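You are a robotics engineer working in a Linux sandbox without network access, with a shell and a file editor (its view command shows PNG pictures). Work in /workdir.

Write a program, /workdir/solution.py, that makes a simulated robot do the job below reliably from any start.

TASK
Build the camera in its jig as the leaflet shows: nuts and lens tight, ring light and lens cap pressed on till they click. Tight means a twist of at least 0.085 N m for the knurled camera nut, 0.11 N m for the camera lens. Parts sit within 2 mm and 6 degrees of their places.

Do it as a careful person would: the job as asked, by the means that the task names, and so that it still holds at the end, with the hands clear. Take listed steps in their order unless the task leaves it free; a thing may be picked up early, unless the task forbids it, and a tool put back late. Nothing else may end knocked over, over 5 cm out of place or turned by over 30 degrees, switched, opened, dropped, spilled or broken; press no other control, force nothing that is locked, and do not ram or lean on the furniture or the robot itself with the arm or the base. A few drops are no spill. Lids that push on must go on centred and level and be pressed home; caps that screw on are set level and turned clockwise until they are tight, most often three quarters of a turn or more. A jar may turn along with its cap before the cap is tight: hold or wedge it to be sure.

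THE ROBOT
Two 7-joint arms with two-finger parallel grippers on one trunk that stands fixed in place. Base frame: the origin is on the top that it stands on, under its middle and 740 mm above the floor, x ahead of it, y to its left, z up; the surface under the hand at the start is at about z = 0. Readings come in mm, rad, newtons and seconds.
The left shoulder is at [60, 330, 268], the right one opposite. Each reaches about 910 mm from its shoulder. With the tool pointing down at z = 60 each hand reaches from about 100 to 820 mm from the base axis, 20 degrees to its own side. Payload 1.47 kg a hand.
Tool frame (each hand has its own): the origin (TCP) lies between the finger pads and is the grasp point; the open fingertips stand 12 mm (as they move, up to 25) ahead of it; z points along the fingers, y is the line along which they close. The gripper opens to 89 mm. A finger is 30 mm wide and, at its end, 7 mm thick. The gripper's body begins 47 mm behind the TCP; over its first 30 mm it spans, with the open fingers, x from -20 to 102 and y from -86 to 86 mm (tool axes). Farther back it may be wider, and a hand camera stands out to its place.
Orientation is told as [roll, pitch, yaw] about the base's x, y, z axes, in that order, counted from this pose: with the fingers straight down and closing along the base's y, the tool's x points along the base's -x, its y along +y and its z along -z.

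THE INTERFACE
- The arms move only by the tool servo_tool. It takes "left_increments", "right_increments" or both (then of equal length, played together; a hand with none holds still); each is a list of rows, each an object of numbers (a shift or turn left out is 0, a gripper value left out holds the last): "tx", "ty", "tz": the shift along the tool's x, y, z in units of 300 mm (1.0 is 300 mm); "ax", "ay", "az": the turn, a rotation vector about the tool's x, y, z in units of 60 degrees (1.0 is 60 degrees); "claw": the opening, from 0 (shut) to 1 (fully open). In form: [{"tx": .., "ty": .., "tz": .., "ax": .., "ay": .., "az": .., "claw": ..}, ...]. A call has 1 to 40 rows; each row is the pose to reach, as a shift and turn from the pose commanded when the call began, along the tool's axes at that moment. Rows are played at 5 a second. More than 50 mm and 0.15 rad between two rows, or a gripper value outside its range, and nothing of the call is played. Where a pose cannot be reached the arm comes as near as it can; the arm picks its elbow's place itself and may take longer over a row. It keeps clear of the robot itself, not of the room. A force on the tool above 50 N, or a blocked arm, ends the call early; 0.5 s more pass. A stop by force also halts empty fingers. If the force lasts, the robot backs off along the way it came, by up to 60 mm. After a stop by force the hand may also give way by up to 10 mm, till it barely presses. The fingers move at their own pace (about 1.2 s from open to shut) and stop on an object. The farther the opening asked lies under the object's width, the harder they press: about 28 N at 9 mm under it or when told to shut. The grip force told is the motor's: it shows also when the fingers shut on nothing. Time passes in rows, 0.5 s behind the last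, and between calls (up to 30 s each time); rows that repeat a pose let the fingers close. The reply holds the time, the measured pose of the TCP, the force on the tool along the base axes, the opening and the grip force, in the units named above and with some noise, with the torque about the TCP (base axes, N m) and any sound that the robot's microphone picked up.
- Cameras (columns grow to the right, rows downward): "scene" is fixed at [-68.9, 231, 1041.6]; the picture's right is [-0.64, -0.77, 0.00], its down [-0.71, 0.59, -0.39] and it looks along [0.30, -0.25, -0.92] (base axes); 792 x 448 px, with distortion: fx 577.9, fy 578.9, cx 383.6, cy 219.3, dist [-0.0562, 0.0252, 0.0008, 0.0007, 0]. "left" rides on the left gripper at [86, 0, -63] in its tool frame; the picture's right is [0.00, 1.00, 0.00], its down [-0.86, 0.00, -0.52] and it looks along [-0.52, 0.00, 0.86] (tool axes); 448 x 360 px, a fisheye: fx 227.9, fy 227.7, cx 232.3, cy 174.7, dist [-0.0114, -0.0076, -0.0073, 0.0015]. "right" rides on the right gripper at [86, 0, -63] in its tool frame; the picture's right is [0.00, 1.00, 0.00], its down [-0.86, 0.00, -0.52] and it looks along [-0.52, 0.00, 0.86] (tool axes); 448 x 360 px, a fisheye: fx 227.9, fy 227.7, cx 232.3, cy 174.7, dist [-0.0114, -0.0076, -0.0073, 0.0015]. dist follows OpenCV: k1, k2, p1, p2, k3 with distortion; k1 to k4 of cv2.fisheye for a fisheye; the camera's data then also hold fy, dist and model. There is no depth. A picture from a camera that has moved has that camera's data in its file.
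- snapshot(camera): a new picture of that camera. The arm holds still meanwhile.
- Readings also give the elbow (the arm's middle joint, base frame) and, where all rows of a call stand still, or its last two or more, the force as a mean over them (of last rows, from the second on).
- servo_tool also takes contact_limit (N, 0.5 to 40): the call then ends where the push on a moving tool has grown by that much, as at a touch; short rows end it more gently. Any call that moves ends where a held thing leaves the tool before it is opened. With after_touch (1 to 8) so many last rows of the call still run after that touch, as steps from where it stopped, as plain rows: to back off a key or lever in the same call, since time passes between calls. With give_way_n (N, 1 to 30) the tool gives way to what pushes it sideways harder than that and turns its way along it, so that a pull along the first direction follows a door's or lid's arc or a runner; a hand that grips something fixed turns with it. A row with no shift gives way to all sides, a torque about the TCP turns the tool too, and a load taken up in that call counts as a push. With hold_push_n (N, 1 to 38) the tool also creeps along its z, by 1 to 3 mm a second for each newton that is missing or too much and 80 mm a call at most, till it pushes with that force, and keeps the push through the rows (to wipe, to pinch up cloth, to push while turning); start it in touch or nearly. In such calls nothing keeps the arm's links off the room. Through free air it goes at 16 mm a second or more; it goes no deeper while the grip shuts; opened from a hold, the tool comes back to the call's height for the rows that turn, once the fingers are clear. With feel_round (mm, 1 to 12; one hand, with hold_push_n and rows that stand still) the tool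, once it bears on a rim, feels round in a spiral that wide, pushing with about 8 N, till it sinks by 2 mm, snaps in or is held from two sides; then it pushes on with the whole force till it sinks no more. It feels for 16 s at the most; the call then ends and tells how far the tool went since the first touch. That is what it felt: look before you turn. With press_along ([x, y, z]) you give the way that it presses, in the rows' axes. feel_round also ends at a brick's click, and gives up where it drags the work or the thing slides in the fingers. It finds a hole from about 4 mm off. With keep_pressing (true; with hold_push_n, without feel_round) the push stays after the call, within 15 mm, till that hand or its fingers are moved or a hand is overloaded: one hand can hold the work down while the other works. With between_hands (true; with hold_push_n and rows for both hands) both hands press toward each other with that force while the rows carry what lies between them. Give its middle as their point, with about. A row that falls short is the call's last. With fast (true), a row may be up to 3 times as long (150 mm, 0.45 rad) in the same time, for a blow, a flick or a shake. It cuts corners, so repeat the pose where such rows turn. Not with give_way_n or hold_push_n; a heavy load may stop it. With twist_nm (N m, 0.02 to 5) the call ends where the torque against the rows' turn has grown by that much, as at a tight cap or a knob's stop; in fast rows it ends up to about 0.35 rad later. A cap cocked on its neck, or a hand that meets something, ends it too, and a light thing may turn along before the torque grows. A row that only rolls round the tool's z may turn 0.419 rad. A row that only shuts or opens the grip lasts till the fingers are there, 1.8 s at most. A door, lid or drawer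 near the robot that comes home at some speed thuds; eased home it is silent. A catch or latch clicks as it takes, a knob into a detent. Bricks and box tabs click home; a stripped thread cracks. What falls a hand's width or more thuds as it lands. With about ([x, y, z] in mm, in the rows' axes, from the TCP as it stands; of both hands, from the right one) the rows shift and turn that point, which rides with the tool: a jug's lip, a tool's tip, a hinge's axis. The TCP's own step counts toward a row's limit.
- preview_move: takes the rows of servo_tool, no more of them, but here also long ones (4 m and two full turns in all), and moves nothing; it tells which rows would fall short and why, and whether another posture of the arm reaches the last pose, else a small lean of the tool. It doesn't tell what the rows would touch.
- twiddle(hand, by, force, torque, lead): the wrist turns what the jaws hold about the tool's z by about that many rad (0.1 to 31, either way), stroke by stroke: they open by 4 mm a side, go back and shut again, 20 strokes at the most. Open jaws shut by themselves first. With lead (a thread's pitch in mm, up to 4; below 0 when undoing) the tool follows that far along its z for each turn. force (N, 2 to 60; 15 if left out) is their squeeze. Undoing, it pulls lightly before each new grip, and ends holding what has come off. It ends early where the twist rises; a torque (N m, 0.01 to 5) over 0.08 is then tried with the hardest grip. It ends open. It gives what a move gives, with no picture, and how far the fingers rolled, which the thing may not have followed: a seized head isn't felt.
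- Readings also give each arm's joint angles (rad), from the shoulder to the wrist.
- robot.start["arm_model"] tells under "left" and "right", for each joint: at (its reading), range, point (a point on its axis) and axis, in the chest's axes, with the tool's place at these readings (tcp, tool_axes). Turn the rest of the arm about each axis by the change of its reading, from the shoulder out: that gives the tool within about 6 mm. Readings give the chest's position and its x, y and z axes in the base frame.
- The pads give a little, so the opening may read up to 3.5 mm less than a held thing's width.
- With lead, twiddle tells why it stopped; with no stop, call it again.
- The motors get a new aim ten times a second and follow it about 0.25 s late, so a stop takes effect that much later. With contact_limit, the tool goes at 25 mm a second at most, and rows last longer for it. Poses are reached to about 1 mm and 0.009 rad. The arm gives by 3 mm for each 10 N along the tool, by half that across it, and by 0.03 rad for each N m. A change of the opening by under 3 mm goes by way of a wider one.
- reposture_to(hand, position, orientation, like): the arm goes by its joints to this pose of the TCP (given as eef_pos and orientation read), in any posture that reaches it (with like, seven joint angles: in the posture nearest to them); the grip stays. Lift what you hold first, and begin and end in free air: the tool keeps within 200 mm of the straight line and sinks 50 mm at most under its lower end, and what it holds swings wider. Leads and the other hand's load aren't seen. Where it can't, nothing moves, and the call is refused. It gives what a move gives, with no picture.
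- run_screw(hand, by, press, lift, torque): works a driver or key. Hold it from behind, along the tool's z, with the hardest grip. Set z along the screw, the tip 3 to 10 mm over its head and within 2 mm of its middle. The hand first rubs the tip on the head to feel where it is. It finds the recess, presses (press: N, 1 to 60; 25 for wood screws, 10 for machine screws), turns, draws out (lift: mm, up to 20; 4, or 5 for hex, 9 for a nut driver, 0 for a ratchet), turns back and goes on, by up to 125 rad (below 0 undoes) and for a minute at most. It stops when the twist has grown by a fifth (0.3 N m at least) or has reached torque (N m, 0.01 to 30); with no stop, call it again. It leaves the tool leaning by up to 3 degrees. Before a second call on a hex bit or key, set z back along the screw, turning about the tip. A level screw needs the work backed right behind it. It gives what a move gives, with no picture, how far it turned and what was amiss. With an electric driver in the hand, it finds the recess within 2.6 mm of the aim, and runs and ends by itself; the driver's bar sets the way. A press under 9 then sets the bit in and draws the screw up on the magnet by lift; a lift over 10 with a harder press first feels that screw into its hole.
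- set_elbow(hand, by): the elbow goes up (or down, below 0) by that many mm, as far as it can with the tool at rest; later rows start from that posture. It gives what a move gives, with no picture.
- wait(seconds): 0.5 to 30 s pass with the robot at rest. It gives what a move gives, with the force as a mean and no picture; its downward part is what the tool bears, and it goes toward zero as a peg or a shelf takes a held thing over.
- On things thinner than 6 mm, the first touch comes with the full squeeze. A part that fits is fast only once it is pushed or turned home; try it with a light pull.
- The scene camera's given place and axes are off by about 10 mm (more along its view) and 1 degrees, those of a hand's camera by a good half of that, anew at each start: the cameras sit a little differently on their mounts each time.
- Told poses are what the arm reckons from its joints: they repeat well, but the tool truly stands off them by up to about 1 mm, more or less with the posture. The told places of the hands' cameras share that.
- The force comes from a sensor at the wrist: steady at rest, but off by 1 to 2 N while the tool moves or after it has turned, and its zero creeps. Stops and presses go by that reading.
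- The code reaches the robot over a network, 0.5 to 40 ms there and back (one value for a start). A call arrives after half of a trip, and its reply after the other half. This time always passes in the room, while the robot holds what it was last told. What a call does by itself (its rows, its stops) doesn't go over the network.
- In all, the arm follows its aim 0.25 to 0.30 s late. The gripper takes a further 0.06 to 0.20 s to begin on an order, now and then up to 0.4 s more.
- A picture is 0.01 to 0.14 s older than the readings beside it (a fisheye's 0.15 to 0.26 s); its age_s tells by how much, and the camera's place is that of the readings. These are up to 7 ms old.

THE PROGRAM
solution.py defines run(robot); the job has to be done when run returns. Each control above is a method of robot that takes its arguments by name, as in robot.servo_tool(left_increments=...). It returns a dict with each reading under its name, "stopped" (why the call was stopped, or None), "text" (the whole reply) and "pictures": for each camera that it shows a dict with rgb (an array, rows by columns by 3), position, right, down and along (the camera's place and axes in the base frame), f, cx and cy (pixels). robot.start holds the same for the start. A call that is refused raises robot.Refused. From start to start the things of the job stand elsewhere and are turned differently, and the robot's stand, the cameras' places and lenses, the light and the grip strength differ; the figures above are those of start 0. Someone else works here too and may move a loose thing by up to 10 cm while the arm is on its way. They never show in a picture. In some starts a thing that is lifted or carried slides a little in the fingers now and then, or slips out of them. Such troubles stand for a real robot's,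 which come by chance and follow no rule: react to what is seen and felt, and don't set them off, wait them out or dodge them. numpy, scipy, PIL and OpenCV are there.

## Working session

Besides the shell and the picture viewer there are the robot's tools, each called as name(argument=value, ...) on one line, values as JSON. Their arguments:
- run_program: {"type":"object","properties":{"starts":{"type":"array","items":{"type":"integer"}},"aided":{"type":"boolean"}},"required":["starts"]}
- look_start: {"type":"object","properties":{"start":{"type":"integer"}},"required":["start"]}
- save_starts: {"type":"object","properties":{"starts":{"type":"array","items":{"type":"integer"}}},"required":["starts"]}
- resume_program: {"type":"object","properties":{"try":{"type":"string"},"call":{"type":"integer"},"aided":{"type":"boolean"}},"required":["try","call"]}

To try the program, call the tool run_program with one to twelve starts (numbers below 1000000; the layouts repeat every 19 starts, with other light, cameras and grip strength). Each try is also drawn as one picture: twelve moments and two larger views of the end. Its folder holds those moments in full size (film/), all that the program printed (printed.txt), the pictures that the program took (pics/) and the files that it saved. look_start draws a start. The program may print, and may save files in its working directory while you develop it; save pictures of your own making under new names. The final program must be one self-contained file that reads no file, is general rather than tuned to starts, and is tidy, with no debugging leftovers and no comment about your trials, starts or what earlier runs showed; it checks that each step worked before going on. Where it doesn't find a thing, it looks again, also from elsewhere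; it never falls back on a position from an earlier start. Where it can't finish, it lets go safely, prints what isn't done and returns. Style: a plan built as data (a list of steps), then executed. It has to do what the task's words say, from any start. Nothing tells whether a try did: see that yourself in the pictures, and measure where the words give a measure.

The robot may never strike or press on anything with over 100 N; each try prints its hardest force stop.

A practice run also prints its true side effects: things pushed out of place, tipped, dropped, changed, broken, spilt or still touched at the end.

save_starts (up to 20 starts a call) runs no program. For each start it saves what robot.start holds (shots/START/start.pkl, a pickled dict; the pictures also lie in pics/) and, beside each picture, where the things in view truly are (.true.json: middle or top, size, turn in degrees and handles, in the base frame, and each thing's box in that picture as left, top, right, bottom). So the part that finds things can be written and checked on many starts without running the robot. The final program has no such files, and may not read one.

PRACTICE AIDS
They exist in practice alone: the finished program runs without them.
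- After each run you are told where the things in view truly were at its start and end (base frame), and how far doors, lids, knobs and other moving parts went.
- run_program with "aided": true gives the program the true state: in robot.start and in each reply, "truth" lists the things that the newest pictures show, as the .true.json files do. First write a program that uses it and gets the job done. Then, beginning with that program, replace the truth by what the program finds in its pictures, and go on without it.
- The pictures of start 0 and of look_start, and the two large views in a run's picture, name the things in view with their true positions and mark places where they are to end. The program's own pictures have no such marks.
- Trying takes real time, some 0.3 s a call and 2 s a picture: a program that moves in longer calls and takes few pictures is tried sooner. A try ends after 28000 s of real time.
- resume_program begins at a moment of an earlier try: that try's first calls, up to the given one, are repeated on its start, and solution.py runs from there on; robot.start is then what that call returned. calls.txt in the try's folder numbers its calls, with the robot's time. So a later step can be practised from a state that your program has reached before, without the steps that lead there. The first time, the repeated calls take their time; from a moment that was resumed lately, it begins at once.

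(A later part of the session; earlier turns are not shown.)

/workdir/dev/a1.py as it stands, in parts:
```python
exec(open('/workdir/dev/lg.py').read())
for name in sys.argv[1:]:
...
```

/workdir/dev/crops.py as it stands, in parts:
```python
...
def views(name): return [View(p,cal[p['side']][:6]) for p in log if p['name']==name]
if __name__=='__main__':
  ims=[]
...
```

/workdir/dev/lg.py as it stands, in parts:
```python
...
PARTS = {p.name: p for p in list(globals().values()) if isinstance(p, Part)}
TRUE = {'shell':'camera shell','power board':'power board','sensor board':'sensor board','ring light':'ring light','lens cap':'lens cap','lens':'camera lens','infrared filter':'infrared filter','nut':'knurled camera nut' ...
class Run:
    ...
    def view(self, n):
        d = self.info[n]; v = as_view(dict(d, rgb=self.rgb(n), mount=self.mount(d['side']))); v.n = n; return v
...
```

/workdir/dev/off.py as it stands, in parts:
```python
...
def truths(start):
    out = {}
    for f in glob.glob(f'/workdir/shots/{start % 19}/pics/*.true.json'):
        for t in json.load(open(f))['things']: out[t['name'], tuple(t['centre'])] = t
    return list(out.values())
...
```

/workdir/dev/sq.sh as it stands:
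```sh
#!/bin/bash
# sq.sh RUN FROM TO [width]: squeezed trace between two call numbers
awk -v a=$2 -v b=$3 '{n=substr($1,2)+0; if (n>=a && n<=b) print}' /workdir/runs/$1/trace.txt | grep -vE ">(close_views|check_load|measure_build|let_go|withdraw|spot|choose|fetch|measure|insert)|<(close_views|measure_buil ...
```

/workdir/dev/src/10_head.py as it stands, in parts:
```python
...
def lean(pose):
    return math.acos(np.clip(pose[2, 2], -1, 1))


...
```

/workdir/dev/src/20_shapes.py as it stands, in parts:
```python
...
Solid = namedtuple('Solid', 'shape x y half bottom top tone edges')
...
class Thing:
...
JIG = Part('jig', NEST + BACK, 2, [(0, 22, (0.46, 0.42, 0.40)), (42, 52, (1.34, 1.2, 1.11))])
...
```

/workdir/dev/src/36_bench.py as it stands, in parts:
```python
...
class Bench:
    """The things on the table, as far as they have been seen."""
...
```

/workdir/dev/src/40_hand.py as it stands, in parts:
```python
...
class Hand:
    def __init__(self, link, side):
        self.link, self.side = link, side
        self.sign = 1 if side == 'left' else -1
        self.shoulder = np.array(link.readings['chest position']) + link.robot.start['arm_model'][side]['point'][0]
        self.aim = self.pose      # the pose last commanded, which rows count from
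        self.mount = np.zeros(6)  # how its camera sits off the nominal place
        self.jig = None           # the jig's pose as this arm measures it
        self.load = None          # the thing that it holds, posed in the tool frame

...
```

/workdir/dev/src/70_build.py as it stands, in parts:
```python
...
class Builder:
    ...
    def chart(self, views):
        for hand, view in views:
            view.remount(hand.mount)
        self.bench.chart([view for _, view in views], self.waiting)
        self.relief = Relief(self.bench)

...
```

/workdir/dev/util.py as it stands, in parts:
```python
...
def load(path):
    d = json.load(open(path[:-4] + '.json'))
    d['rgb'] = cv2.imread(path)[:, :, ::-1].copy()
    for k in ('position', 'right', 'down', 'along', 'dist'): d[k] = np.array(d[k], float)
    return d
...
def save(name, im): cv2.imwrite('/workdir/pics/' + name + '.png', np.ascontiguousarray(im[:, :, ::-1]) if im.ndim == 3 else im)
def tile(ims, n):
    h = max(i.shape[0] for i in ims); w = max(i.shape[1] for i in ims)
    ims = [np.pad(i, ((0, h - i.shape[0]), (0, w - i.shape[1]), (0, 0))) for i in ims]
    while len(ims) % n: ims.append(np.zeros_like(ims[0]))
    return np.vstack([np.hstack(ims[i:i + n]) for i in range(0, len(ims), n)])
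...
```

```bash
cd /workdir; dev/sq.sh 025_start14 0 50 220
```

```text
[0 0s] >get_bearings 
[0 0s] >survey 3.14
[1 1s] .servo r 4 [ 392.6 -244.7 340.4] [ 0 0 0.] F [0 0.2 0.1] gap 88.9 0.2 
[2 5s] .repos r 0 {'position': [308.7439873082658, -643.3307638509934, 340.0], 'orientation': [0.0, 0.0, 2.241592653589793]} [ 309.2 -643.7 339.4] [0 0 2.24] F [ 7.8 4.4 -0.2] gap 88.9 0.1 
[3 6s] .servo l 3 [386.7 60.8 339.9] [0 0 0.] F [-0.2 -0.2 -0.1] gap 88.9 0.1 
[4 10s] .repos l 0 {'position': [308.7439873082658, 643.3307638509934, 340.0], 'orientation': [0.0, 0.0, -2.241592653589793]} [308.3 643.5 340.1] [ 0.01 0 -2.24] F [ 0.1 -0.1 -0.2] gap 88.9 0.0 
[5 11s] .servo l 3 [308.9 643.5 340.1] [ 0.01 0 -2.24] F [ 0.2 -0.1 -0.1] gap 88.9 0.1 
[6 12s] .servo l 5 [234.1 549.1 319.8] [0 0 -2.24] F [ 0.1 -0.3 0 ] gap 88.9 0.0 
[8 14s] .servo l 7 [327.4 412.1 319.8] [0 -0.01 -2.85] F [ 0.2 0 -0.3] gap 88.9 0.1 
[10 16s] .servo l 8 [317.2 220.7 319.1] [0 0 2.74] F [-0.1 0.1 0 ] gap 88.9 0.1 
[12 18s] .servo l 7 [210.3 95. 319.3] [ 0.01 0 2.14] F [ 0.1 -0.3 0 ] gap 88.9 0.1 
[14 20s] .servo l 7 [258.1 -62.3 318.8] [ 0.01 0 2.04] F [-0.2 -0.1 0 ] gap 88.9 0.1 
[16 22s] .servo l 7 [395.5 46.7 318.1] [ 0 -0.01 2.44] F [ 0.1 -0.3 0 ] gap 88.9 0.1 
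[18 24s] .servo l 7 [480 199.7 318.2] [ 0 -0.01 2.84] F [ 0.2 -0.2 -0.2] gap 88.9 0.0 
[20 26s] .servo l 8 [494.9 395.7 318.4] [ 0 -0.01 -3. ] F [ 0.2 -0.4 -0.1] gap 88.9 0.0 
[22 29s] .servo l 8 [429.7 567.6 318.7] [-0.04 -0.01 -2.62] F [ 8.5 -15.9 -0.8] gap 88.9 0.1 
[24 30s] .servo l 2 [426.9 566.6 331.9] [-0.04 -0.04 -2.63] F [ 7. -17.5 -10.3] gap 88.9 0.0 
[25 30s] .repos l 0 {'position': [308.7439873082658, 643.3307638509934, 340.0], 'orientation': [0.0, 0.0, -2.241592653589793]} [403.1 578.2 343.9] [-0.1 -0.01 -2.62] F [-26.9 -22.2 22.2] gap 88.9 0.1 stops so far: 1, the
[26 32s] .servo r 3 [ 308.9 -643.5 339.8] [0 0 2.24] F [ 7.9 4.5 -0.2] gap 88.9 0.1 stops so far: 1, the hardest at 52 N
[27 33s] .servo r 5 [ 233.9 -549.5 319.8] [0 0 2.24] F [ 8.1 4.7 -0.3] gap 88.9 0.1 stops so far: 1, the hardest at 52 N
[29 35s] .servo r 7 [ 326.6 -411.9 319.9] [0.01 0 2.84] F [ 8.6 5. -0.2] gap 88.9 0.1 stops so far: 1, the hardest at 52 N
[31 37s] .servo r 8 [ 316.5 -220.9 320.1] [0 0 -2.73] F [ 8.5 4.9 -0.2] gap 88.9 0.0 stops so far: 1, the hardest at 52 N
[33 39s] .servo r 7 [209.5 -94.5 319.5] [ 0.01 0 -2.14] F [7.9 4.5 0 ] gap 88.9 0.0 stops so far: 1, the hardest at 52 N
[35 41s] .servo r 7 [257.9 62.3 319.4] [ 0 -0.01 -2.04] F [7.5 4.1 0 ] gap 88.9 0.0 stops so far: 1, the hardest at 52 N
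[37 43s] .servo r 7 [395.1 -46.7 320.2] [ 0 0 -2.44] F [ 8.2 4.7 -0.2] gap 88.9 0.0 stops so far: 1, the hardest at 52 N
[39 45s] .servo r 7 [ 479.1 -199.6 320 ] [ 0 0 -2.84] F [ 8.4 5.1 -0.3] gap 88.9 0.1 stops so far: 1, the hardest at 52 N
[41 47s] .servo r 8 [ 493.9 -395.5 320.6] [0 0 2.99] F [ 8.7 4.9 -0.2] gap 88.9 0.1 stops so far: 1, the hardest at 52 N
[43 50s] .servo r 8 [ 423.1 -578. 320.4] [ 0 0 2.54] F [ 8.4 4.9 -0.1] gap 88.9 0.1 stops so far: 1, the hardest at 52 N
[44 50s] <survey #18 
[44 50s] <locate ([ 343.42 -126.17 0 0 0 1.07] 0.58) 
[44 50s] <locate ([ 356.86 -121.68 0 0 0 0.57] 0.67) 
[44 50s] <locate ([ 359.58 -120 0 0 0 0.14] 0.82) 
[44 50s] <find_jig [ 353.29 -122.61 0 0 0 0.14] 5s
[45 62s] .servo l 9 [316.3 638.6 334.1] [-0.01 -0.04 -2.26] F [0.1 0 0 ] gap 88.9 0.2 stops so far: 1, the hardest at 52 N
[46 62s] .servo l 2 [316.2 638.4 339.8] [-0.01 -0.04 -2.26] F [-0.2 -0.1 -0.1] gap 88.9 0.0 stops so far: 1, the hardest at 52 N
[47 64s] .repos l 0 {'position': [308.7439873082658, 643.3307638509934, 340.0], 'orientation': [0.0, 0.0, -2.241592653589793]} [309. 642.9 339.9] [ 0 0 -2.24] F [ 0 -0.1 0.1] gap 88.9 0.0 stops so far: 1, the hardest at 
[48 69s] .servo r 26 [ 351.7 -122.2 107.9] [0 0 -0.95] F [ 3.9 1.9 -0.3] gap 88.9 0.0 stops so far: 1, the hardest at 52 N
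[50 71s] .servo r 7 [ 384.2 -167.3 108. ] [0 0 -0.95] F [3.9 2.2 0.1] gap 88.9 0.0 stops so far: 1, the hardest at 52 N
```

```bash
cd /workdir/dev; cat > /tmp/a.py <<'EOF'
exec(open('/workdir/dev/off.py').read())
ims=[cv2.imread(f'/workdir/shots/{k}/pics/000_scene.png')[:,:,::-1] for k in (14,0,3,12,11,17)]
save('a', tile(ims,2))
for k in range(19):
    T=truths(k)
    jig=[t for t in T if t['name']=='camera jig'][0]['centre']
    parts=[t for t in T if t['name'] not in ('camera jig','camera back','camera leaflet') and 'tray' not in t['name']]
    P=np.array([t['centre'] for t in parts])
    s=pickle.load(open(f'/workdir/shots/{k}/start.pkl','rb'))
    print(k, jig[:2], 'x', P[:,0].min(), P[:,0].max(), 'y', P[:,1].min(), P[:,1].max(), 'rel', (P[:,:2]-jig[:2]).min(0), (P[:,:2]-jig[:2]).max(0), len(P), 'L', s['left_eef_pos'], 'R', s['right_eef_pos'])
EOF
python3 /tmp/a.py
```

```text
Traceback (most recent call last):
  File "/tmp/a.py", line 1, in <module>
    exec(open('/workdir/dev/off.py').read())
    ~~~~^^^^^^^^^^^^^^^^^^^^^^^^^^^^^^^^^^^^
  File "<string>", line 4, in <module>
ModuleNotFoundError: No module named 'util'
```

View /workdir/pics/a.png

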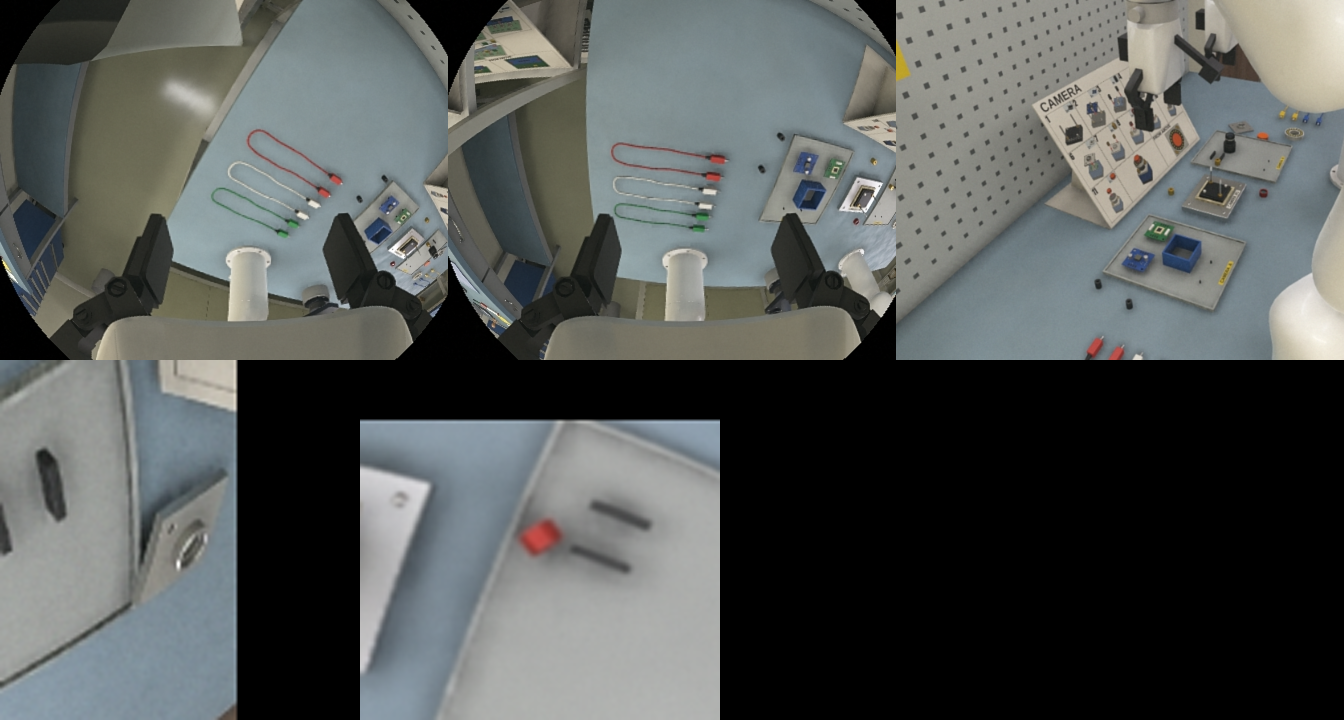

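```bash
cd /workdir/dev; export PYTHONPATH=/workdir/dev; python3 /tmp/a.py
```

```text
Traceback (most recent call last):
  File "/tmp/a.py", line 1, in <module>
    exec(open('/workdir/dev/off.py').read())
    ~~~~^^^^^^^^^^^^^^^^^^^^^^^^^^^^^^^^^^^^
  File "<string>", line 3, in <module>
  File "<string>", line 13, in <module>
ModuleNotFoundError: No module named 'cv2'
```

View /workdir/pics/a.png

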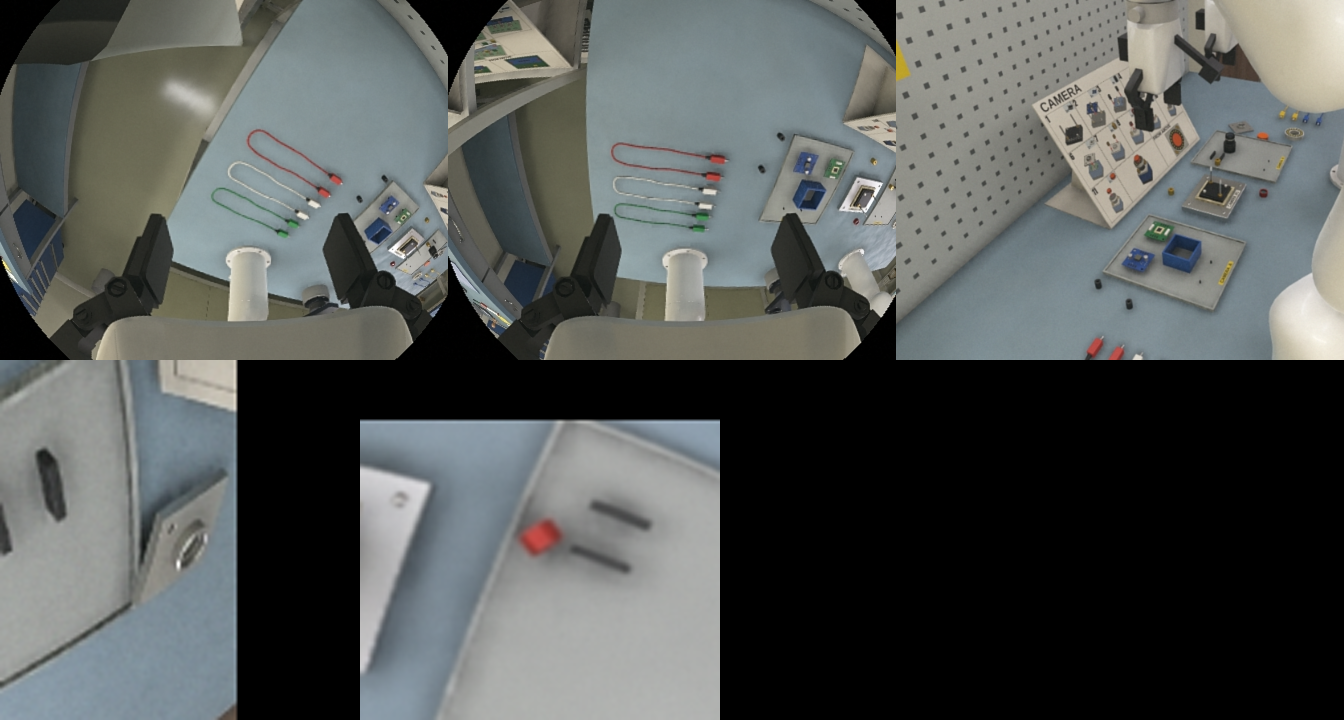

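```bash
cd /workdir/dev; echo $PYTHONPATH; cp /tmp/a.py tmp.py; python3 tmp.py
```

```text
0 [355.0, 80.0] x 124.0 509.0 y -200.0 329.0 rel [-231. -280.] [154. 249.] 12 L [356.4, 295.2, 349.7] R [385.4, -70.0, 357.3]Traceback (most recent call last):
  File "/workdir/dev/tmp.py", line 6, in <module>
    jig=[t for t in T if t['name']=='camera jig'][0]['centre']
        ~~~~~~~~~~~~~~~~~~~~~~~~~~~~~~~~~~~~~~~~~^^^
IndexError: list index out of range
```

```bash
cd /workdir/dev; sed -i "s/t\['name'\]=='camera jig'\]/t['name'] in ('camera jig','camera back')] or [dict(centre=[0,0,0])]; jig=jig/" tmp.py; python3 tmp.py
```

```text
0 [355.0, 80.0] x 124.0 509.0 y -200.0 329.0 rel [-231. -280.] [154. 249.] 12 L [356.4, 295.2, 349.7] R [385.4, -70.0, 357.3]
1 [305.0, 30.0] x 51.0 407.0 y -316.0 372.0 rel [-254. -346.] [102. 342.] 12 L [357.5, 159.6, 336.0] R [365.6, -140.6, 326.2]
2 [355.0, 80.0] x 69.0 470.0 y -280.0 329.0 rel [-286. -360.] [115. 249.] 12 L [369.7, 277.5, 344.1] R [374.2, -115.3, 354.5]
3 [255.0, -20.0] x 42.0 379.0 y -398.0 317.0 rel [-213. -378.] [124. 337.] 12 L [361.2, 150.8, 333.3] R [343.5, -188.4, 355.8]
4 [355.0, -20.0] x 139.0 460.0 y -358.0 241.0 rel [-216. -338.] [105. 261.] 12 L [417.0, 201.1, 306.1] R [414.4, -205.1, 265.4]
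5 [355.0, -20.0] x 151.0 494.0 y -383.0 229.0 rel [-204. -363.] [139. 249.] 12 L [444.0, 236.3, 275.7] R [425.4, -181.9, 286.7]
6 [305.0, 30.0] x 60.0 444.0 y -317.0 304.0 rel [-245. -347.] [139. 274.] 12 L [438.6, 148.0, 267.7] R [362.9, -145.6, 313.3]
7 [305.0, -20.0] x 122.0 400.0 y -376.0 322.0 rel [-183. -356.] [ 95. 342.] 12 L [475.4, 130.6, 289.1] R [418.0, -302.3, 293.2]
8 [305.0, 30.0] x 38.0 471.0 y -295.0 469.0 rel [-267. -325.] [166. 439.] 13 L [372.9, 365.0, 311.1] R [388.9, -47.7, 304.4]
9 [355.0, -20.0] x 170.0 428.0 y -397.0 358.0 rel [-185. -377.] [ 73. 378.] 12 L [369.3, 130.5, 315.5] R [413.6, -206.8, 291.0]
10 [305.0, -70.0] x 107.0 412.0 y -418.0 198.0 rel [-198. -348.] [107. 268.] 12 L [427.5, 179.0, 297.5] R [424.5, -184.9, 309.4]
11 [355.0, 80.0] x 140.0 477.0 y -205.0 411.0 rel [-215. -285.] [122. 331.] 12 L [355.6, 296.0, 362.1] R [462.6, 14.9, 257.9]
12 [355.0, -20.0] x 191.0 546.0 y -382.0 251.0 rel [-164. -362.] [191. 271.] 12 L [431.5, 166.1, 271.9] R [432.5, -164.0, 288.6]
13 [355.0, -20.0] x 166.0 497.0 y -365.0 319.0 rel [-189. -345.] [142. 339.] 12 L [431.7, 166.9, 298.6] R [335.3, -202.6, 348.4]
14 [355.0, -120.0] x 252.0 460.0 y -484.0 223.0 rel [-103. -364.] [105. 343.] 12 L [386.8, 60.7, 311.8] R [393.3, -244.1, 274.5]
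15 [305.0, -70.0] x 125.0 449.0 y -426.0 259.0 rel [-180. -356.] [144. 329.] 12 L [385.0, 70.6, 292.0] R [429.6, -437.7, 276.7]
16 [305.0, 30.0] x 117.0 483.0 y -333.0 316.0 rel [-188. -363.] [178. 286.] 12 L [352.0, 171.3, 351.5] R [357.7, -158.2, 357.2]
17 [355.0, -20.0] x 145.0 502.0 y -316.0 263.0 rel [-210. -296.] [147. 283.] 12 L [418.0, 199.5, 270.0] R [405.1, -223.4, 258.3]
18 [305.0, 30.0] x 142.0 480.0 y -332.0 342.0 rel [-163. -362.] [175. 312.] 12 L [425.2, 181.9, 310.7] R [428.4, -176.9, 256.9]
```

View /workdir/pics/a.png

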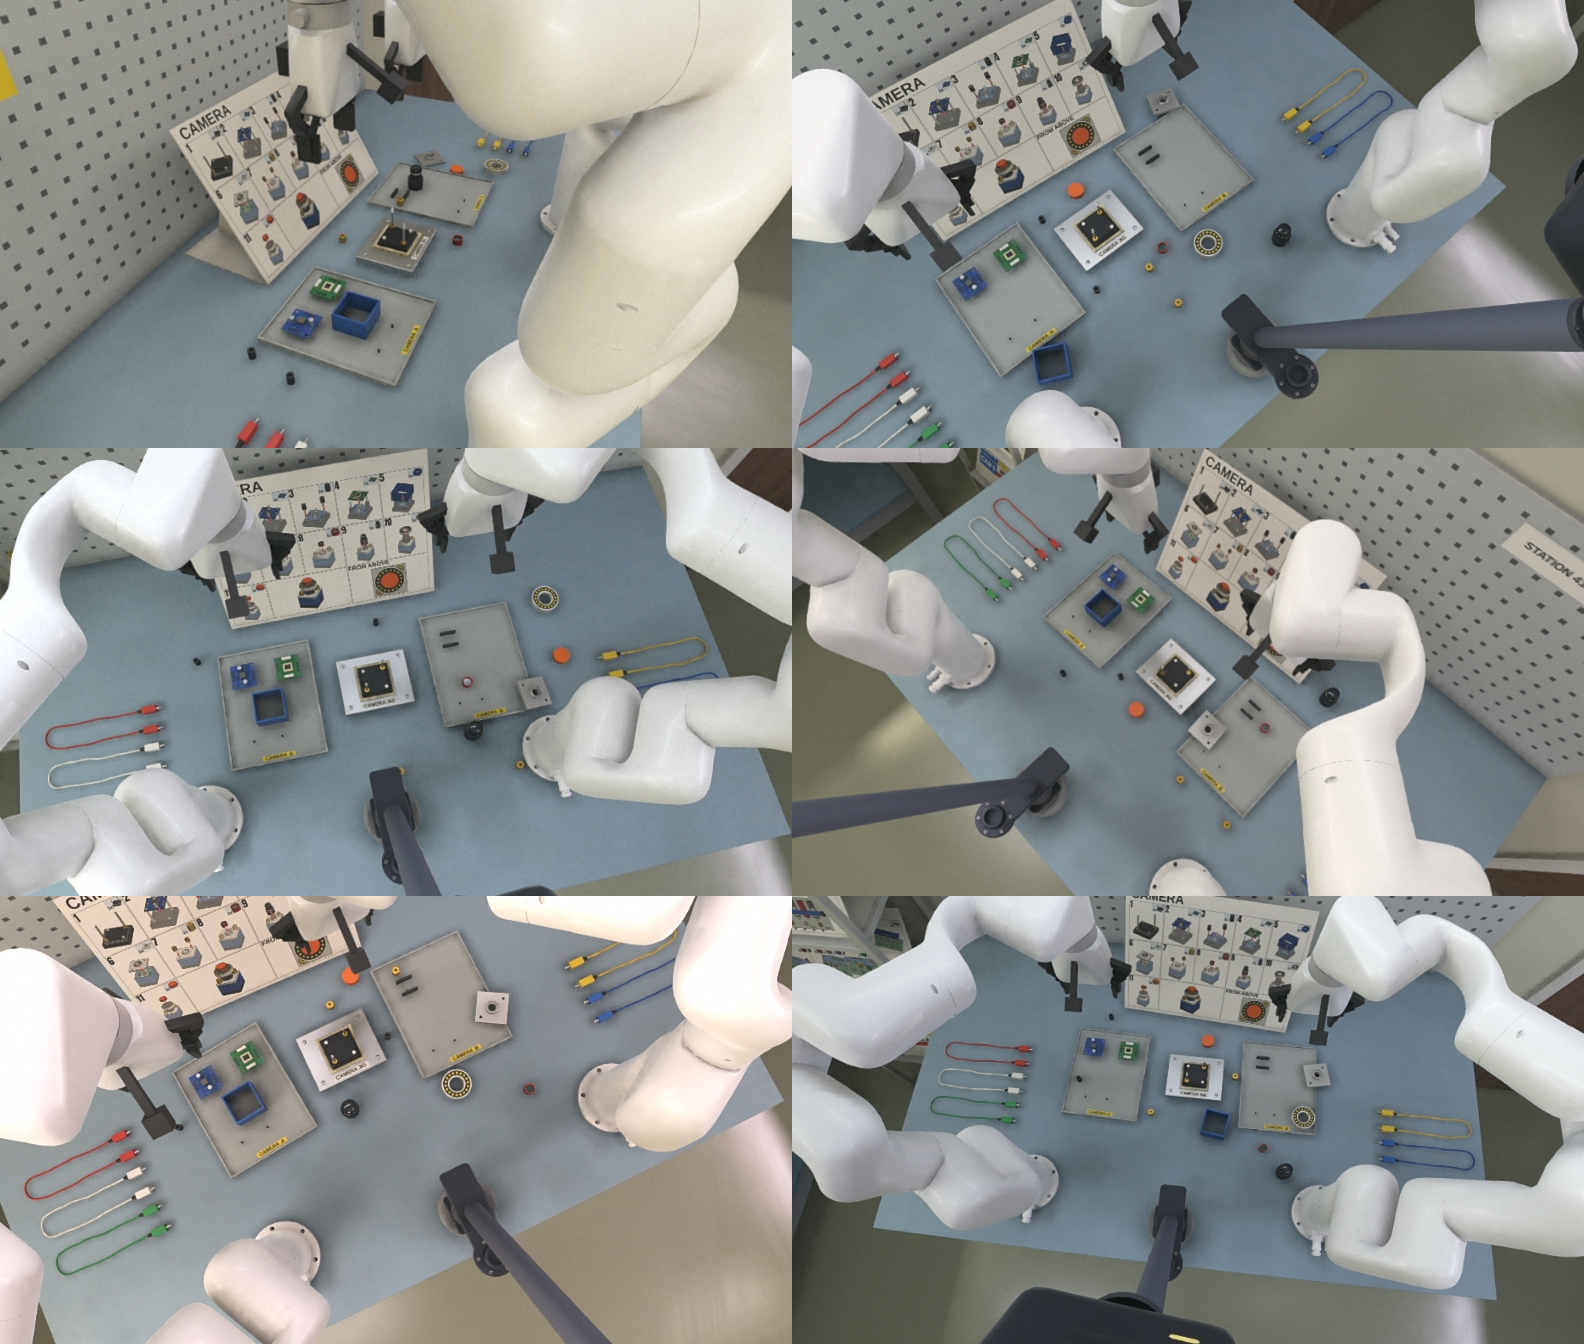

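```bash
cd /workdir; for r in runs/02[35]_*; do echo -n "$r: "; grep "\.repos" $r/trace.txt | sed -E 's/.*\.repos (.) .* F (\[[^]]*\]).*/\1\2/' | tr -s ' ' | tr '\n' ' ' | cut -c1-260; echo; done
```

```text
runs/023_start4: r[-0.5 1.6 0.1] l[0.9 0.6 1. ] l[1.1 0.4 1.4] l[ 0. -0.3 -0.3] r[ 0.2 -0.1 0.1] l[-0.3 -0.3 -1.2] r[ 0. -0.1 0.3] l[-0.2 0.3 -0.1] r[ 0. -0.1 0.5] 

runs/023_start7: r[-3.6 0.7 0.4] l[ 0.1 -0.1 0.2] l[ 0. -0.1 0.4] l[ 0.3 -0.3 0.2] r[-4. 0.4 0.2] l[0.1 0. 0. ] l[ 0.1 -0.3 0. ] r[-3.7 0.4 0.2] r[0.4 0. 0.3] 

runs/023_start9: r[-1.1 1.1 0.5] l[-1.1 -0.9 1.1] l[-1. -1. 0.8] r[0. 0.2 0.4] 

runs/025_start0: r[-0.1 -0.3 -0.1] l[0. 7.1 2.3] l[-0.3 7.4 2.2] r[-0.3 -0.2 -0.3] l[-0.2 -0.6 -0.4] r[-0.4 -0.2 -0.4] l[ 0. -0.8 -0.7] r[-0.3 -0.6 -0.7] r[-0.2 -0.2 -0.8] l[ 0.1 -0.2 -1.1] r[-0.1 -0.2 -0.6] 

runs/025_start1: r[0.1 0.1 0.2] l[ 0.3 -0.3 -0.1] l[0.2 0. 0.3] l[-0.1 0. -0.2] r[-0.1 0.1 0.1] 

runs/025_start10: r[ 0.5 0.4 -1.1] l[-0.4 0. -1. ] l[-0.4 -0.2 -0.7] r[ 0.3 0.7 -0.9] l[0.1 0.1 0. ] l[-0.1 0. -0.2] r[0.1 0.2 0. ] 

runs/025_start12: r[ 0.7 3.1 -1.3] l[-0.8 -0.7 0.3] l[-0.6 -0.7 0.1] l[-0.2 0.1 -0.1] l[ 0.3 -0.1 -0.3] r[ 0.2 -0.2 0.4] l[-0.1 -0.5 0.1] r[0. 0.3 0.1] l[-0.1 -0.6 -0.1] r[ 0. -0.1 0.3] l[ 0.2 -0.6 0.2] 

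runs/025_start13: r[ 1.8 -1.7 3.2] l[-0.3 0.3 0.2] l[-0.2 0.3 0.2] l[0.1 0. 0.1] l[ 0. -0.3 0.2] r[ 0. 0. -0.5] 

runs/025_start14: r[ 7.8 4.4 -0.2] l[ 0.1 -0.1 -0.2] l[-26.9 -22.2 22.2] l[ 0. -0.1 0.1] l[ 0.1 -0.1 -0.2] r[-0.5 -0.2 -0.1] 

runs/025_start16: r[ 0.7 0. -0.7] l[-1.2 -0.7 3.5] l[-1.5 -0.6 3.4] l[-0.8 -0.3 -1.1] l[ 0.7 -0.1 -0.8] r[-0.3 0. 0.4] l[ 0. -0.2 -0.3] 

runs/025_start2: r[ 0.2 0.1 -0.1] l[ 0. 0.3 -0.5] l[ 0.3 0.1 -0.3] r[ 0. -0.4 -0.2] l[-0.2 0.1 0.2] l[-0.2 0.2 -0.3] r[ 0.3 -0.3 0.2] 

runs/025_start3: r[ 0. 0.1 -0.5] l[ 0.4 -0.2 0.1] l[ 0.2 -0.4 0.1] l[ 0.2 0.1 -0.1] r[ 0.5 -0.2 0.3] l[0. 0.1 0.1] 

runs/025_start5: r[ 0. 1.4 -0.3] l[ 1.8 0. -4.3] l[ 1.7 0.2 -3.8] l[ 0. -0.1 0.5] r[-0.1 -0.3 0. ] l[-0.2 0. -0.5] r[ 0.1 0.4 -0.4] 

runs/025_start6: r[ 0. 0.6 -0.4] l[-0.9 1.3 0. ] l[-0.6 0.8 -0.3] l[ 0.3 -0.3 0.1] r[-0.1 0.2 0.1] r[0. 0.2 0.1] 

runs/025_start8: r[ 0. -0.1 -0.6] l[ 0.3 -2. -0.2] l[ 0.6 -2.4 0.1] r[ 0.4 0. -0.2] r[-0.3 -0.2 0.2] 
```

```bash
cd /workdir; for r in runs/02[35]_*; do echo "== $r: $(grep -v '^$' $r/printed.txt | cut -c1-110 | uniq -c | tr '\n' ';' | tr -s ' ')"; done
```

```text
== runs/023_start4:  1 Trying again: the infrared filter is not where it was seen.; 1 Trying again: the infrared filter slid in the fingers.; 1 The camera is built.;
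== runs/023_start7:  1 Trying again: the spacer is not where it was seen.; 1 Trying again: the left arm was stopped: stopped in row 5 (left hand): the held thing left the tool; the comman; 1 Trying again: the left arm was stopped: stopped in row 7 (left hand): the held thing left the tool; the comman; 1 Trying again: the infrared filter slid in the fingers.; 1 The camera is built.;
== runs/023_start9:  1 Trying again: the shell is not where it was seen.; 1 Stopped: the right arm was stopped: stopped in row 3 (right hand): the held thing left the tool; the commanded;
== runs/025_start0:  3 Trying again: no way was found to take the front plate.; 1 Trying again: the front plate was not found.; 1 Trying again: no way was found to take the front plate.; 1 Stopped: no way was found to take the front plate. Not done: front plate, nut, nut, infrared filter, lens, rin;
== runs/025_start1:  1 The camera is built.;
== runs/025_start10:  1 Trying again: the left arm was stopped: stopped in row 4 (left hand): the held thing left the tool; the comman; 1 Trying again: the left arm was stopped: stopped in row 16 (left hand): the held thing left the tool; the comma; 1 Trying again: the shell slid in the fingers.; 1 Stopped: the right arm was stopped: stopped in row 19 (right hand): the held thing left the tool; the commande;
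== runs/025_start12:  1 Trying again: the left arm was stopped: stopped in row 8 (left hand): the held thing left the tool; the comman; 1 Trying again: the right arm was stopped: stopped in row 19 (right hand): the held thing left the tool; the com; 4 Trying again: no way was found to take the infrared filter.; 1 Stopped: no way was found to take the infrared filter. Not done: infrared filter, lens, ring light, lens cap.;
== runs/025_start13:  1 The camera is built.;
== runs/025_start14:  1 Trying again: the spacer slid in the fingers.; 1 Trying again: the shell slid in the fingers.; 1 The camera is built.;
== runs/025_start16:  1 Trying again: the left arm was stopped: stopped in row 17 (left hand): the held thing left the tool; the comma; 1 Trying again: the right arm was stopped: stopped in row 9 (right hand): the held thing left the tool; the comm; 1 Trying again: the right arm fell short.; 1 Trying again: the lens cap slid in the fingers.; 1 The camera is built.;
== runs/025_start2:  1 Trying again: the lens is not where it was seen.; 1 The camera is built.;
== runs/025_start3:  1 Trying again: the right arm fell short.; 1 Stopped: there is no place to put the nut down. Not done: nut, infrared filter, lens, ring light, lens cap.;
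== runs/025_start5:  1 The camera is built.;
== runs/025_start6:  1 Trying again: the right arm fell short.; 1 The camera is built.;
== runs/025_start8:  1 The camera is built.;
```

```bash
cd /workdir; grep -A16 "chart \[" runs/025_start0/trace.txt | head -60 | cut -c1-150; grep -n "locate" runs/025_start0/trace.txt | sed -n 4,30p | cut -c1-150
```

```text
[79 124s]   chart [7, 9, 11, 13, 15, 17, 19, 21, 23, 28, 30, 32, 34, 36, 38, 40, 42, 44] clutter 1571
[79 124s]       leaflet@[513.64 116.19   6.23  -2.37 -59.96  -3.17] mid [513.64 116.19   6.23]
[79 124s]       tray@[355.09 285.21  -0.    -0.    -0.     0.14] mid [355.09 285.21   5.5 ]
[79 124s]       tray@[ 365.17 -135.96   -0.     -0.      0.     -1.57] mid [ 365.17 -135.96    5.5 ]
[79 124s]       tray rib@[405.99 328.33  -0.    -0.    -0.     0.14] mid [405.99 328.33   7.5 ]
[79 124s]       tray rib@[406.2  242.33   0.    -0.    -0.     0.14] mid [406.2  242.33   7.5 ]
[79 124s]       tray rib@[430.49 328.39  -0.    -0.    -0.     0.14] mid [430.49 328.39   7.5 ]
[79 124s]       tray rib@[430.7  242.39   0.    -0.    -0.     0.14] mid [430.7  242.39   7.5 ]
[79 124s]       tray rib@[417.33 -94.37  -0.    -0.     0.    -1.57] mid [417.33 -94.37   7.5 ]
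[79 124s]       tray rib@[441.82 -95.04  -0.    -0.     0.    -1.57] mid [441.82 -95.04   7.5 ]
[79 124s]       shell@[199.82 292.04  -0.18  -0.     0.    64.86] mid [199.82 292.04  16.82]
[79 124s]       front plate@[419.43 -86.92  -3.52  -0.     0.     0.  ] mid [419.43 -86.92   2.88]
[79 124s]       ring light@[202.95 -65.54  -1.5   -0.     0.    -0.  ] mid [202.95 -65.54   4.65]
[79 124s]       power board@[417.31 329.37  13.08  -0.    -0.     0.23] mid [417.31 329.37  18.73]
[79 124s]       sensor board@[417.55 241.36  12.97   0.    -0.     0.26] mid [417.55 241.36  16.02]
[79 124s]       lens@[ 124.31 -181.29   -1.36   -0.      0.     -0.  ] mid [ 124.31 -181.29   23.39]
[79 124s]       lens cap@[454.19  65.73  -0.58   0.    -0.     0.  ] mid [454.19  65.73   5.32]
--
[280 434s]  chart [244, 246, 248, 250, 252, 254, 256, 258, 260, 264, 266, 268, 270, 272, 274, 276, 278, 280] clutter 1697
[280 434s]      leaflet@[513.66 115.46   6.36  -2.36 -59.96  -3.18] mid [513.66 115.46   6.36]
[280 434s]      tray@[355.33 285.5   -0.     0.     0.     0.14] mid [355.33 285.5    5.5 ]
[280 434s]      tray@[ 365.12 -135.99   -0.      0.     -0.     -1.63] mid [ 365.12 -135.99    5.5 ]
[280 434s]      tray rib@[406.23 328.63   0.     0.     0.     0.14] mid [406.23 328.63   7.5 ]
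[280 434s]      tray rib@[406.44 242.63  -0.     0.     0.     0.14] mid [406.44 242.63   7.5 ]
[280 434s]      tray rib@[430.73 328.69  -0.     0.     0.     0.14] mid [430.73 328.69   7.5 ]
[280 434s]      tray rib@[430.94 242.69  -0.     0.     0.     0.14] mid [430.94 242.69   7.5 ]
[280 434s]      tray rib@[417.32 -94.46   0.     0.    -0.    -1.63] mid [417.32 -94.46   7.5 ]
[280 434s]      tray rib@[441.81 -95.15   0.     0.    -0.    -1.63] mid [441.81 -95.15   7.5 ]
[280 434s]      front plate@[419.23 -87.77  -2.34  -0.     0.    -0.  ] mid [419.23 -87.77   4.06]
[280 434s]      ring light@[203.33 -65.43  -1.09  -0.     0.    -0.  ] mid [203.33 -65.43   5.06]
[280 434s]      lens@[ 124.68 -180.86   -0.1    -0.      0.     -0.  ] mid [ 124.68 -180.86   24.65]
[280 434s]      lens cap@[454.08  65.03  -1.41  -0.     0.    -0.  ] mid [454.08  65.03   4.49]
[280 434s]      infrared filter@[251.87   7.53  -1.03   0.    -0.    -0.  ] mid [251.87   7.53   4.97]
[280 434s]      nut@[235.68  52.08  -1.29   0.     0.    -0.  ] mid [235.68  52.08   6.11]
[280 434s]      nut@[148.75  52.39  -1.15   0.     0.    -0.  ] mid [148.75  52.39   6.25]
--
[322 505s]  chart [284, 286, 288, 290, 292, 294, 296, 298, 300, 306, 308, 310, 312, 314, 316, 318, 320, 322] clutter 1676
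[322 505s]      leaflet@[513.57 116.14   6.36  -2.52 -59.95  -2.92] mid [513.57 116.14   6.36]
[322 505s]      tray@[355.   285.31  -0.     0.     0.     0.09] mid [355.   285.31   5.5 ]
[322 505s]      tray@[ 365.45 -135.88   -0.     -0.     -0.     -1.63] mid [ 365.45 -135.88    5.5 ]
[322 505s]      tray rib@[405.94 328.38   0.     0.     0.     0.09] mid [405.94 328.38   7.5 ]
[322 505s]      tray rib@[406.07 242.38  -0.     0.     0.     0.09] mid [406.07 242.38   7.5 ]
[322 505s]      tray rib@[430.44 328.42  -0.     0.     0.     0.09] mid [430.44 328.42   7.5 ]
[322 505s]      tray rib@[430.57 242.42  -0.     0.     0.     0.09] mid [430.57 242.42   7.5 ]
[322 505s]      tray rib@[417.66 -94.35  -0.    -0.    -0.    -1.63] mid [417.66 -94.35   7.5 ]
[322 505s]      tray rib@[442.15 -95.05  -0.    -0.    -0.    -1.63] mid [442.15 -95.05   7.5 ]
[322 505s]      front plate@[415.09 231.38   2.19 -32.03  -9.24  91.15] mid [412.26 232.83   7.74]
[322 505s]      ring light@[203.57 -65.3   -0.68   0.     0.     0.  ] mid [203.57 -65.3    5.47]
[322 505s]      lens@[ 124.33 -181.28   -1.87   -0.     -0.     -0.  ] mid [ 124.33 -181.28   22.88]
[322 505s]      lens cap@[454.09  65.76  -1.03  -0.    -0.    -0.  ] mid [454.09  65.76   4.87]
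[322 505s]      infrared filter@[251.88   7.71  -1.25  -0.     0.    -0.  ] mid [251.88   7.71   4.75]
[322 505s]      nut@[234.88  52.27  -2.15   0.     0.    -0.  ] mid [234.88  52.27   5.25]
[322 505s]      nut@[148.02  52.58  -2.35   0.     0.    -0.  ] mid [148.02  52.58   5.05]
--
[364 575s]  chart [328, 330, 332, 334, 336, 338, 340, 342, 344, 348, 350, 352, 354, 356, 358, 360, 362, 364] clutter 1640
[364 575s]      leaflet@[513.2  116.15   5.49  -2.32 -59.96  -3.25] mid [513.2  116.15   5.49]
[364 575s]      tray@[354.81 285.03  -0.     0.     0.     0.16] mid [354.81 285.03   5.5 ]
[364 575s]      tray@[ 365.22 -136.11   -0.     -0.     -0.     -1.6 ] mid [ 365.22 -136.11    5.5 ]
[364 575s]      tray rib@[405.69 328.17   0.     0.     0.     0.16] mid [405.69 328.17   7.5 ]
[364 575s]      tray rib@[405.93 242.17  -0.     0.     0.     0.16] mid [405.93 242.17   7.5 ]
58:[79 124s]   <locate ([199.82 292.04  -0.18  -0.     0.    64.86] 0.72) 1s
59:[79 124s]   <locate ([420.26 343.54  -4.99  19.08  -0.89  -0.25] 0.35) 
60:[79 124s]   <locate ([ 141.49 -188.2     7.81   -0.      0.     27.59] 0.14) 
61:[79 124s]   <locate ([436.32 -92.76   0.13  -3.39   9.16  66.05] 0.26) 1s
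62:[79 124s]   <locate ([ 497.5  -176.91    1.04    0.      0.    170.66] 0.26) 1s
63:[79 124s]   <locate ([419.43 -86.92  -3.52  -0.     0.     0.  ] 0.34) 1s
64:[79 124s]   <locate ([279.29 520.99   3.35  -0.     0.    56.42] 0.24) 1s
65:[79 124s]   <locate ([ 496.28 -213.32    5.13    0.     -0.     17.62] 0.30) 1s
66:[79 124s]   <locate ([314.35 524.32  -0.48  -0.    -0.   143.61] 0.28) 1s
67:[79 124s]   <locate ([202.95 -65.54  -1.5   -0.     0.    -0.  ] 0.94) 
68:[79 124s]   <locate ([417.31 329.37  13.08  -0.    -0.     0.23] 0.86) 2s
69:[79 124s]   <locate ([417.55 241.36  12.97   0.    -0.     0.26] 0.78) 2s
70:[79 124s]   <locate ([ 124.31 -181.29   -1.36   -0.      0.     -0.  ] 0.89) 
71:[79 124s]   <locate ([454.19  65.73  -0.58   0.    -0.     0.  ] 0.84) 
72:[79 124s]   <locate ([251.24   7.65  -2.9   -0.    -0.    -0.  ] 0.84) 
73:[79 124s]   <locate ([147.47  52.94  -3.4   -0.     0.    -0.  ] 0.82) 
74:[79 124s]   <locate ([234.69  52.41  -3.45   0.     0.    -0.  ] 0.87) 
75:[79 124s]   <locate ([262.52 153.96  -1.44   0.     0.     0.  ] 0.71) 
76:[79 124s]   <locate ([443.49 153.64  -0.05  -0.    -0.    -0.  ] 0.64) 
414:[280 434s]  <locate ([428.9  333.77  -2.6   -0.    -0.    29.63] 0.34) 1s
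415:[280 434s]  <locate ([431.52 231.99  -3.9  -14.45   8.57  44.65] 0.25) 1s
416:[280 434s]  <locate ([435.18 -87.37  -0.45  22.69   3.05  63.8 ] 0.27) 1s
417:[280 434s]  <locate ([419.23 -87.77  -2.34  -0.     0.    -0.  ] 0.35) 1s
418:[280 434s]  <locate ([414.29 340.35   1.57  17.02 -10.57  -3.13] 0.27) 1s
419:[280 434s]  <locate ([ 497.15 -176.08    0.63    0.      0.    167.45] 0.26) 1s
420:[280 434s]  <locate ([203.33 -65.43  -1.09  -0.     0.    -0.  ] 0.87) 
421:[280 434s]  <locate ([ 124.68 -180.86   -0.1    -0.      0.     -0.  ] 0.85) 
```

```bash
cd /workdir/dev; cat > tc.py <<'EOF'
# offline regression of the chart on every survey of the logged runs
exec(open('/workdir/dev/lg.py').read())
import re
def surveys(R):
    for m in re.finditer(r'\[(\d+) \d+s\] *chart \[([\d, ]+)\]', R.trace):
        n = int(m[1]); ks = [k for k, s in R.log['states'].items() if s['n'] <= n]
        yield n, [int(x) for x in m[2].split(',')], R.log['states'][max(ks) if ks else 0]
def bench_of(state):
    b = Bench([h['shoulder'] for h in state['hands']])
    b.jig = Thing(replace(JIG, solids=[Solid(*s) for s in state['solids']]), state['jig'])
    b.loose = [Thing(PARTS[n], p.copy()) for n, p in state['loose']]; b.clutter = state['clutter']
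    return b
def true_things(R, ns):
    T = {}
    for n in ns:
        for t in R.info[n]['truth'] or []: T[t['name'], tuple(t['centre'])] = t
    return list(T.values())
def check(name, only=None, verbose=False):
    R = Run(name)
    for n, ns, state in surveys(R):
        if only and n not in only: continue
        b = bench_of(state); V = [R.view(k) for k in ns]; t0 = time.process_time()
        waiting = [PARTS[p] for p in state['waiting']]
        b.chart(V, waiting); T = true_things(R, ns); out = []
        for th in b.loose:
            if not th.part.grip: continue
            waiting.remove(th.part)
            c = [t for t in T if t['name'] == TRUE[th.part.name]]
            t = min(c, key=lambda t: norm(np.array(t['centre']) - th.middle)) if c else None
            e = th.middle - t['centre'] if t else np.full(3, 999.)
            bad = norm(e[:2]) > 4 or abs(e[2]) > 5 or (t and (45 < t['tilt'] < 135) != th.lying)
            if bad or verbose: out.append(f"{th.part.name} {th.middle} err {e} lean {math.degrees(lean(th.pose)):.0f}/{t and t['tilt']}")
        print(name, n, f'{time.process_time() - t0:.0f}s', 'missing', [p.name for p in waiting], *out, sep=' | ', flush=True)
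if __name__ == '__main__':
    for name in sys.argv[1:]: check(name)
EOF
(python3 tc.py 023_start4 023_start7 023_start9 025_start0 025_start1 025_start2 025_start3 025_start5 > /tmp/c1.txt 2>&1 &  python3 tc.py 025_start6 025_start8 025_start10 025_start12 025_start13 025_start14 025_start16 > /tmp/c2.txt 2>&1; wait); cat /tmp/c1.txt /tmp/c2.txt
```

```text
023_start4 | 77 | 22s | missing | []
023_start4 | 498 | 12s | missing | []
023_start4 | 570 | 12s | missing | []
023_start7 | 77 | 22s | missing | []
023_start7 | 192 | 19s | missing | []
023_start7 | 289 | 19s | missing | []
023_start7 | 386 | 16s | missing | []
023_start7 | 678 | 12s | missing | []
023_start9 | 77 | 22s | missing | []
023_start9 | 259 | 16s | missing | []
025_start0 | 79 | 32s | missing | [] | front plate [419.43 -86.92   2.88] err [-89.57 113.08  -8.12] lean 0/8
025_start0 | 280 | 24s | missing | [] | front plate [419.23 -87.77   4.06] err [-89.77 112.23  -6.94] lean 0/8
025_start0 | 322 | 23s | missing | [] | front plate [412.26 232.83   7.74] err [-96.74 432.83  -3.26] lean 30/8
025_start0 | 364 | 22s | missing | ['front plate']
025_start0 | 406 | 22s | missing | ['front plate']
025_start0 | 448 | 22s | missing | ['front plate']
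025_start0 | 490 | 22s | missing | [] | front plate [436.37 -88.98   1.78] err [-72.63 111.02  -9.22] lean 22/8
025_start0 | 532 | 22s | missing | [] | front plate [418.9  -87.98   4.6 ] err [-90.1  112.02  -6.4 ] lean 0/8
025_start1 | 77 | 25s | missing | []
025_start2 | 79 | 27s | missing | [] | spacer [271.5   73.36  13.91] err [0.5  1.36 5.91] lean 0/0
025_start2 | 505 | 12s | missing | []
025_start3 | 77 | 35s | missing | [] | front plate [ 168.27 -316.43    8.8 ] err [-2.73  2.57 -6.2 ] lean 0/17
025_start5 | 77 | 25s | missing | []
025_start6 | 77 | 40s | missing | []
025_start6 | 505 | 14s | missing | []
025_start8 | 77 | 26s | missing | []
025_start10 | 79 | 33s | missing | ['front plate']
025_start10 | 138 | 39s | missing | ['front plate']
025_start10 | 318 | 26s | missing | ['front plate']
025_start12 | 77 | 23s | missing | []
025_start12 | 253 | 17s | missing | []
025_start12 | 503 | 14s | missing | [] | infrared filter [390.   416.17   6.43] err [-10.   567.17  -8.57] lean 90/90
025_start12 | 543 | 15s | missing | []
025_start12 | 587 | 14s | missing | [] | infrared filter [390.4  415.96   6.01] err [ -9.6  566.96  -8.99] lean 90/90
025_start12 | 627 | 14s | missing | []
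025_start12 | 671 | 14s | missing | []
025_start13 | 77 | 24s | missing | []
025_start14 | 80 | 22s | missing | []
025_start16 | 77 | 31s | missing | []
025_start16 | 255 | 16s | missing | []
025_start16 | 370 | 15s | missing | []
025_start16 | 659 | 10s | missing | []
```

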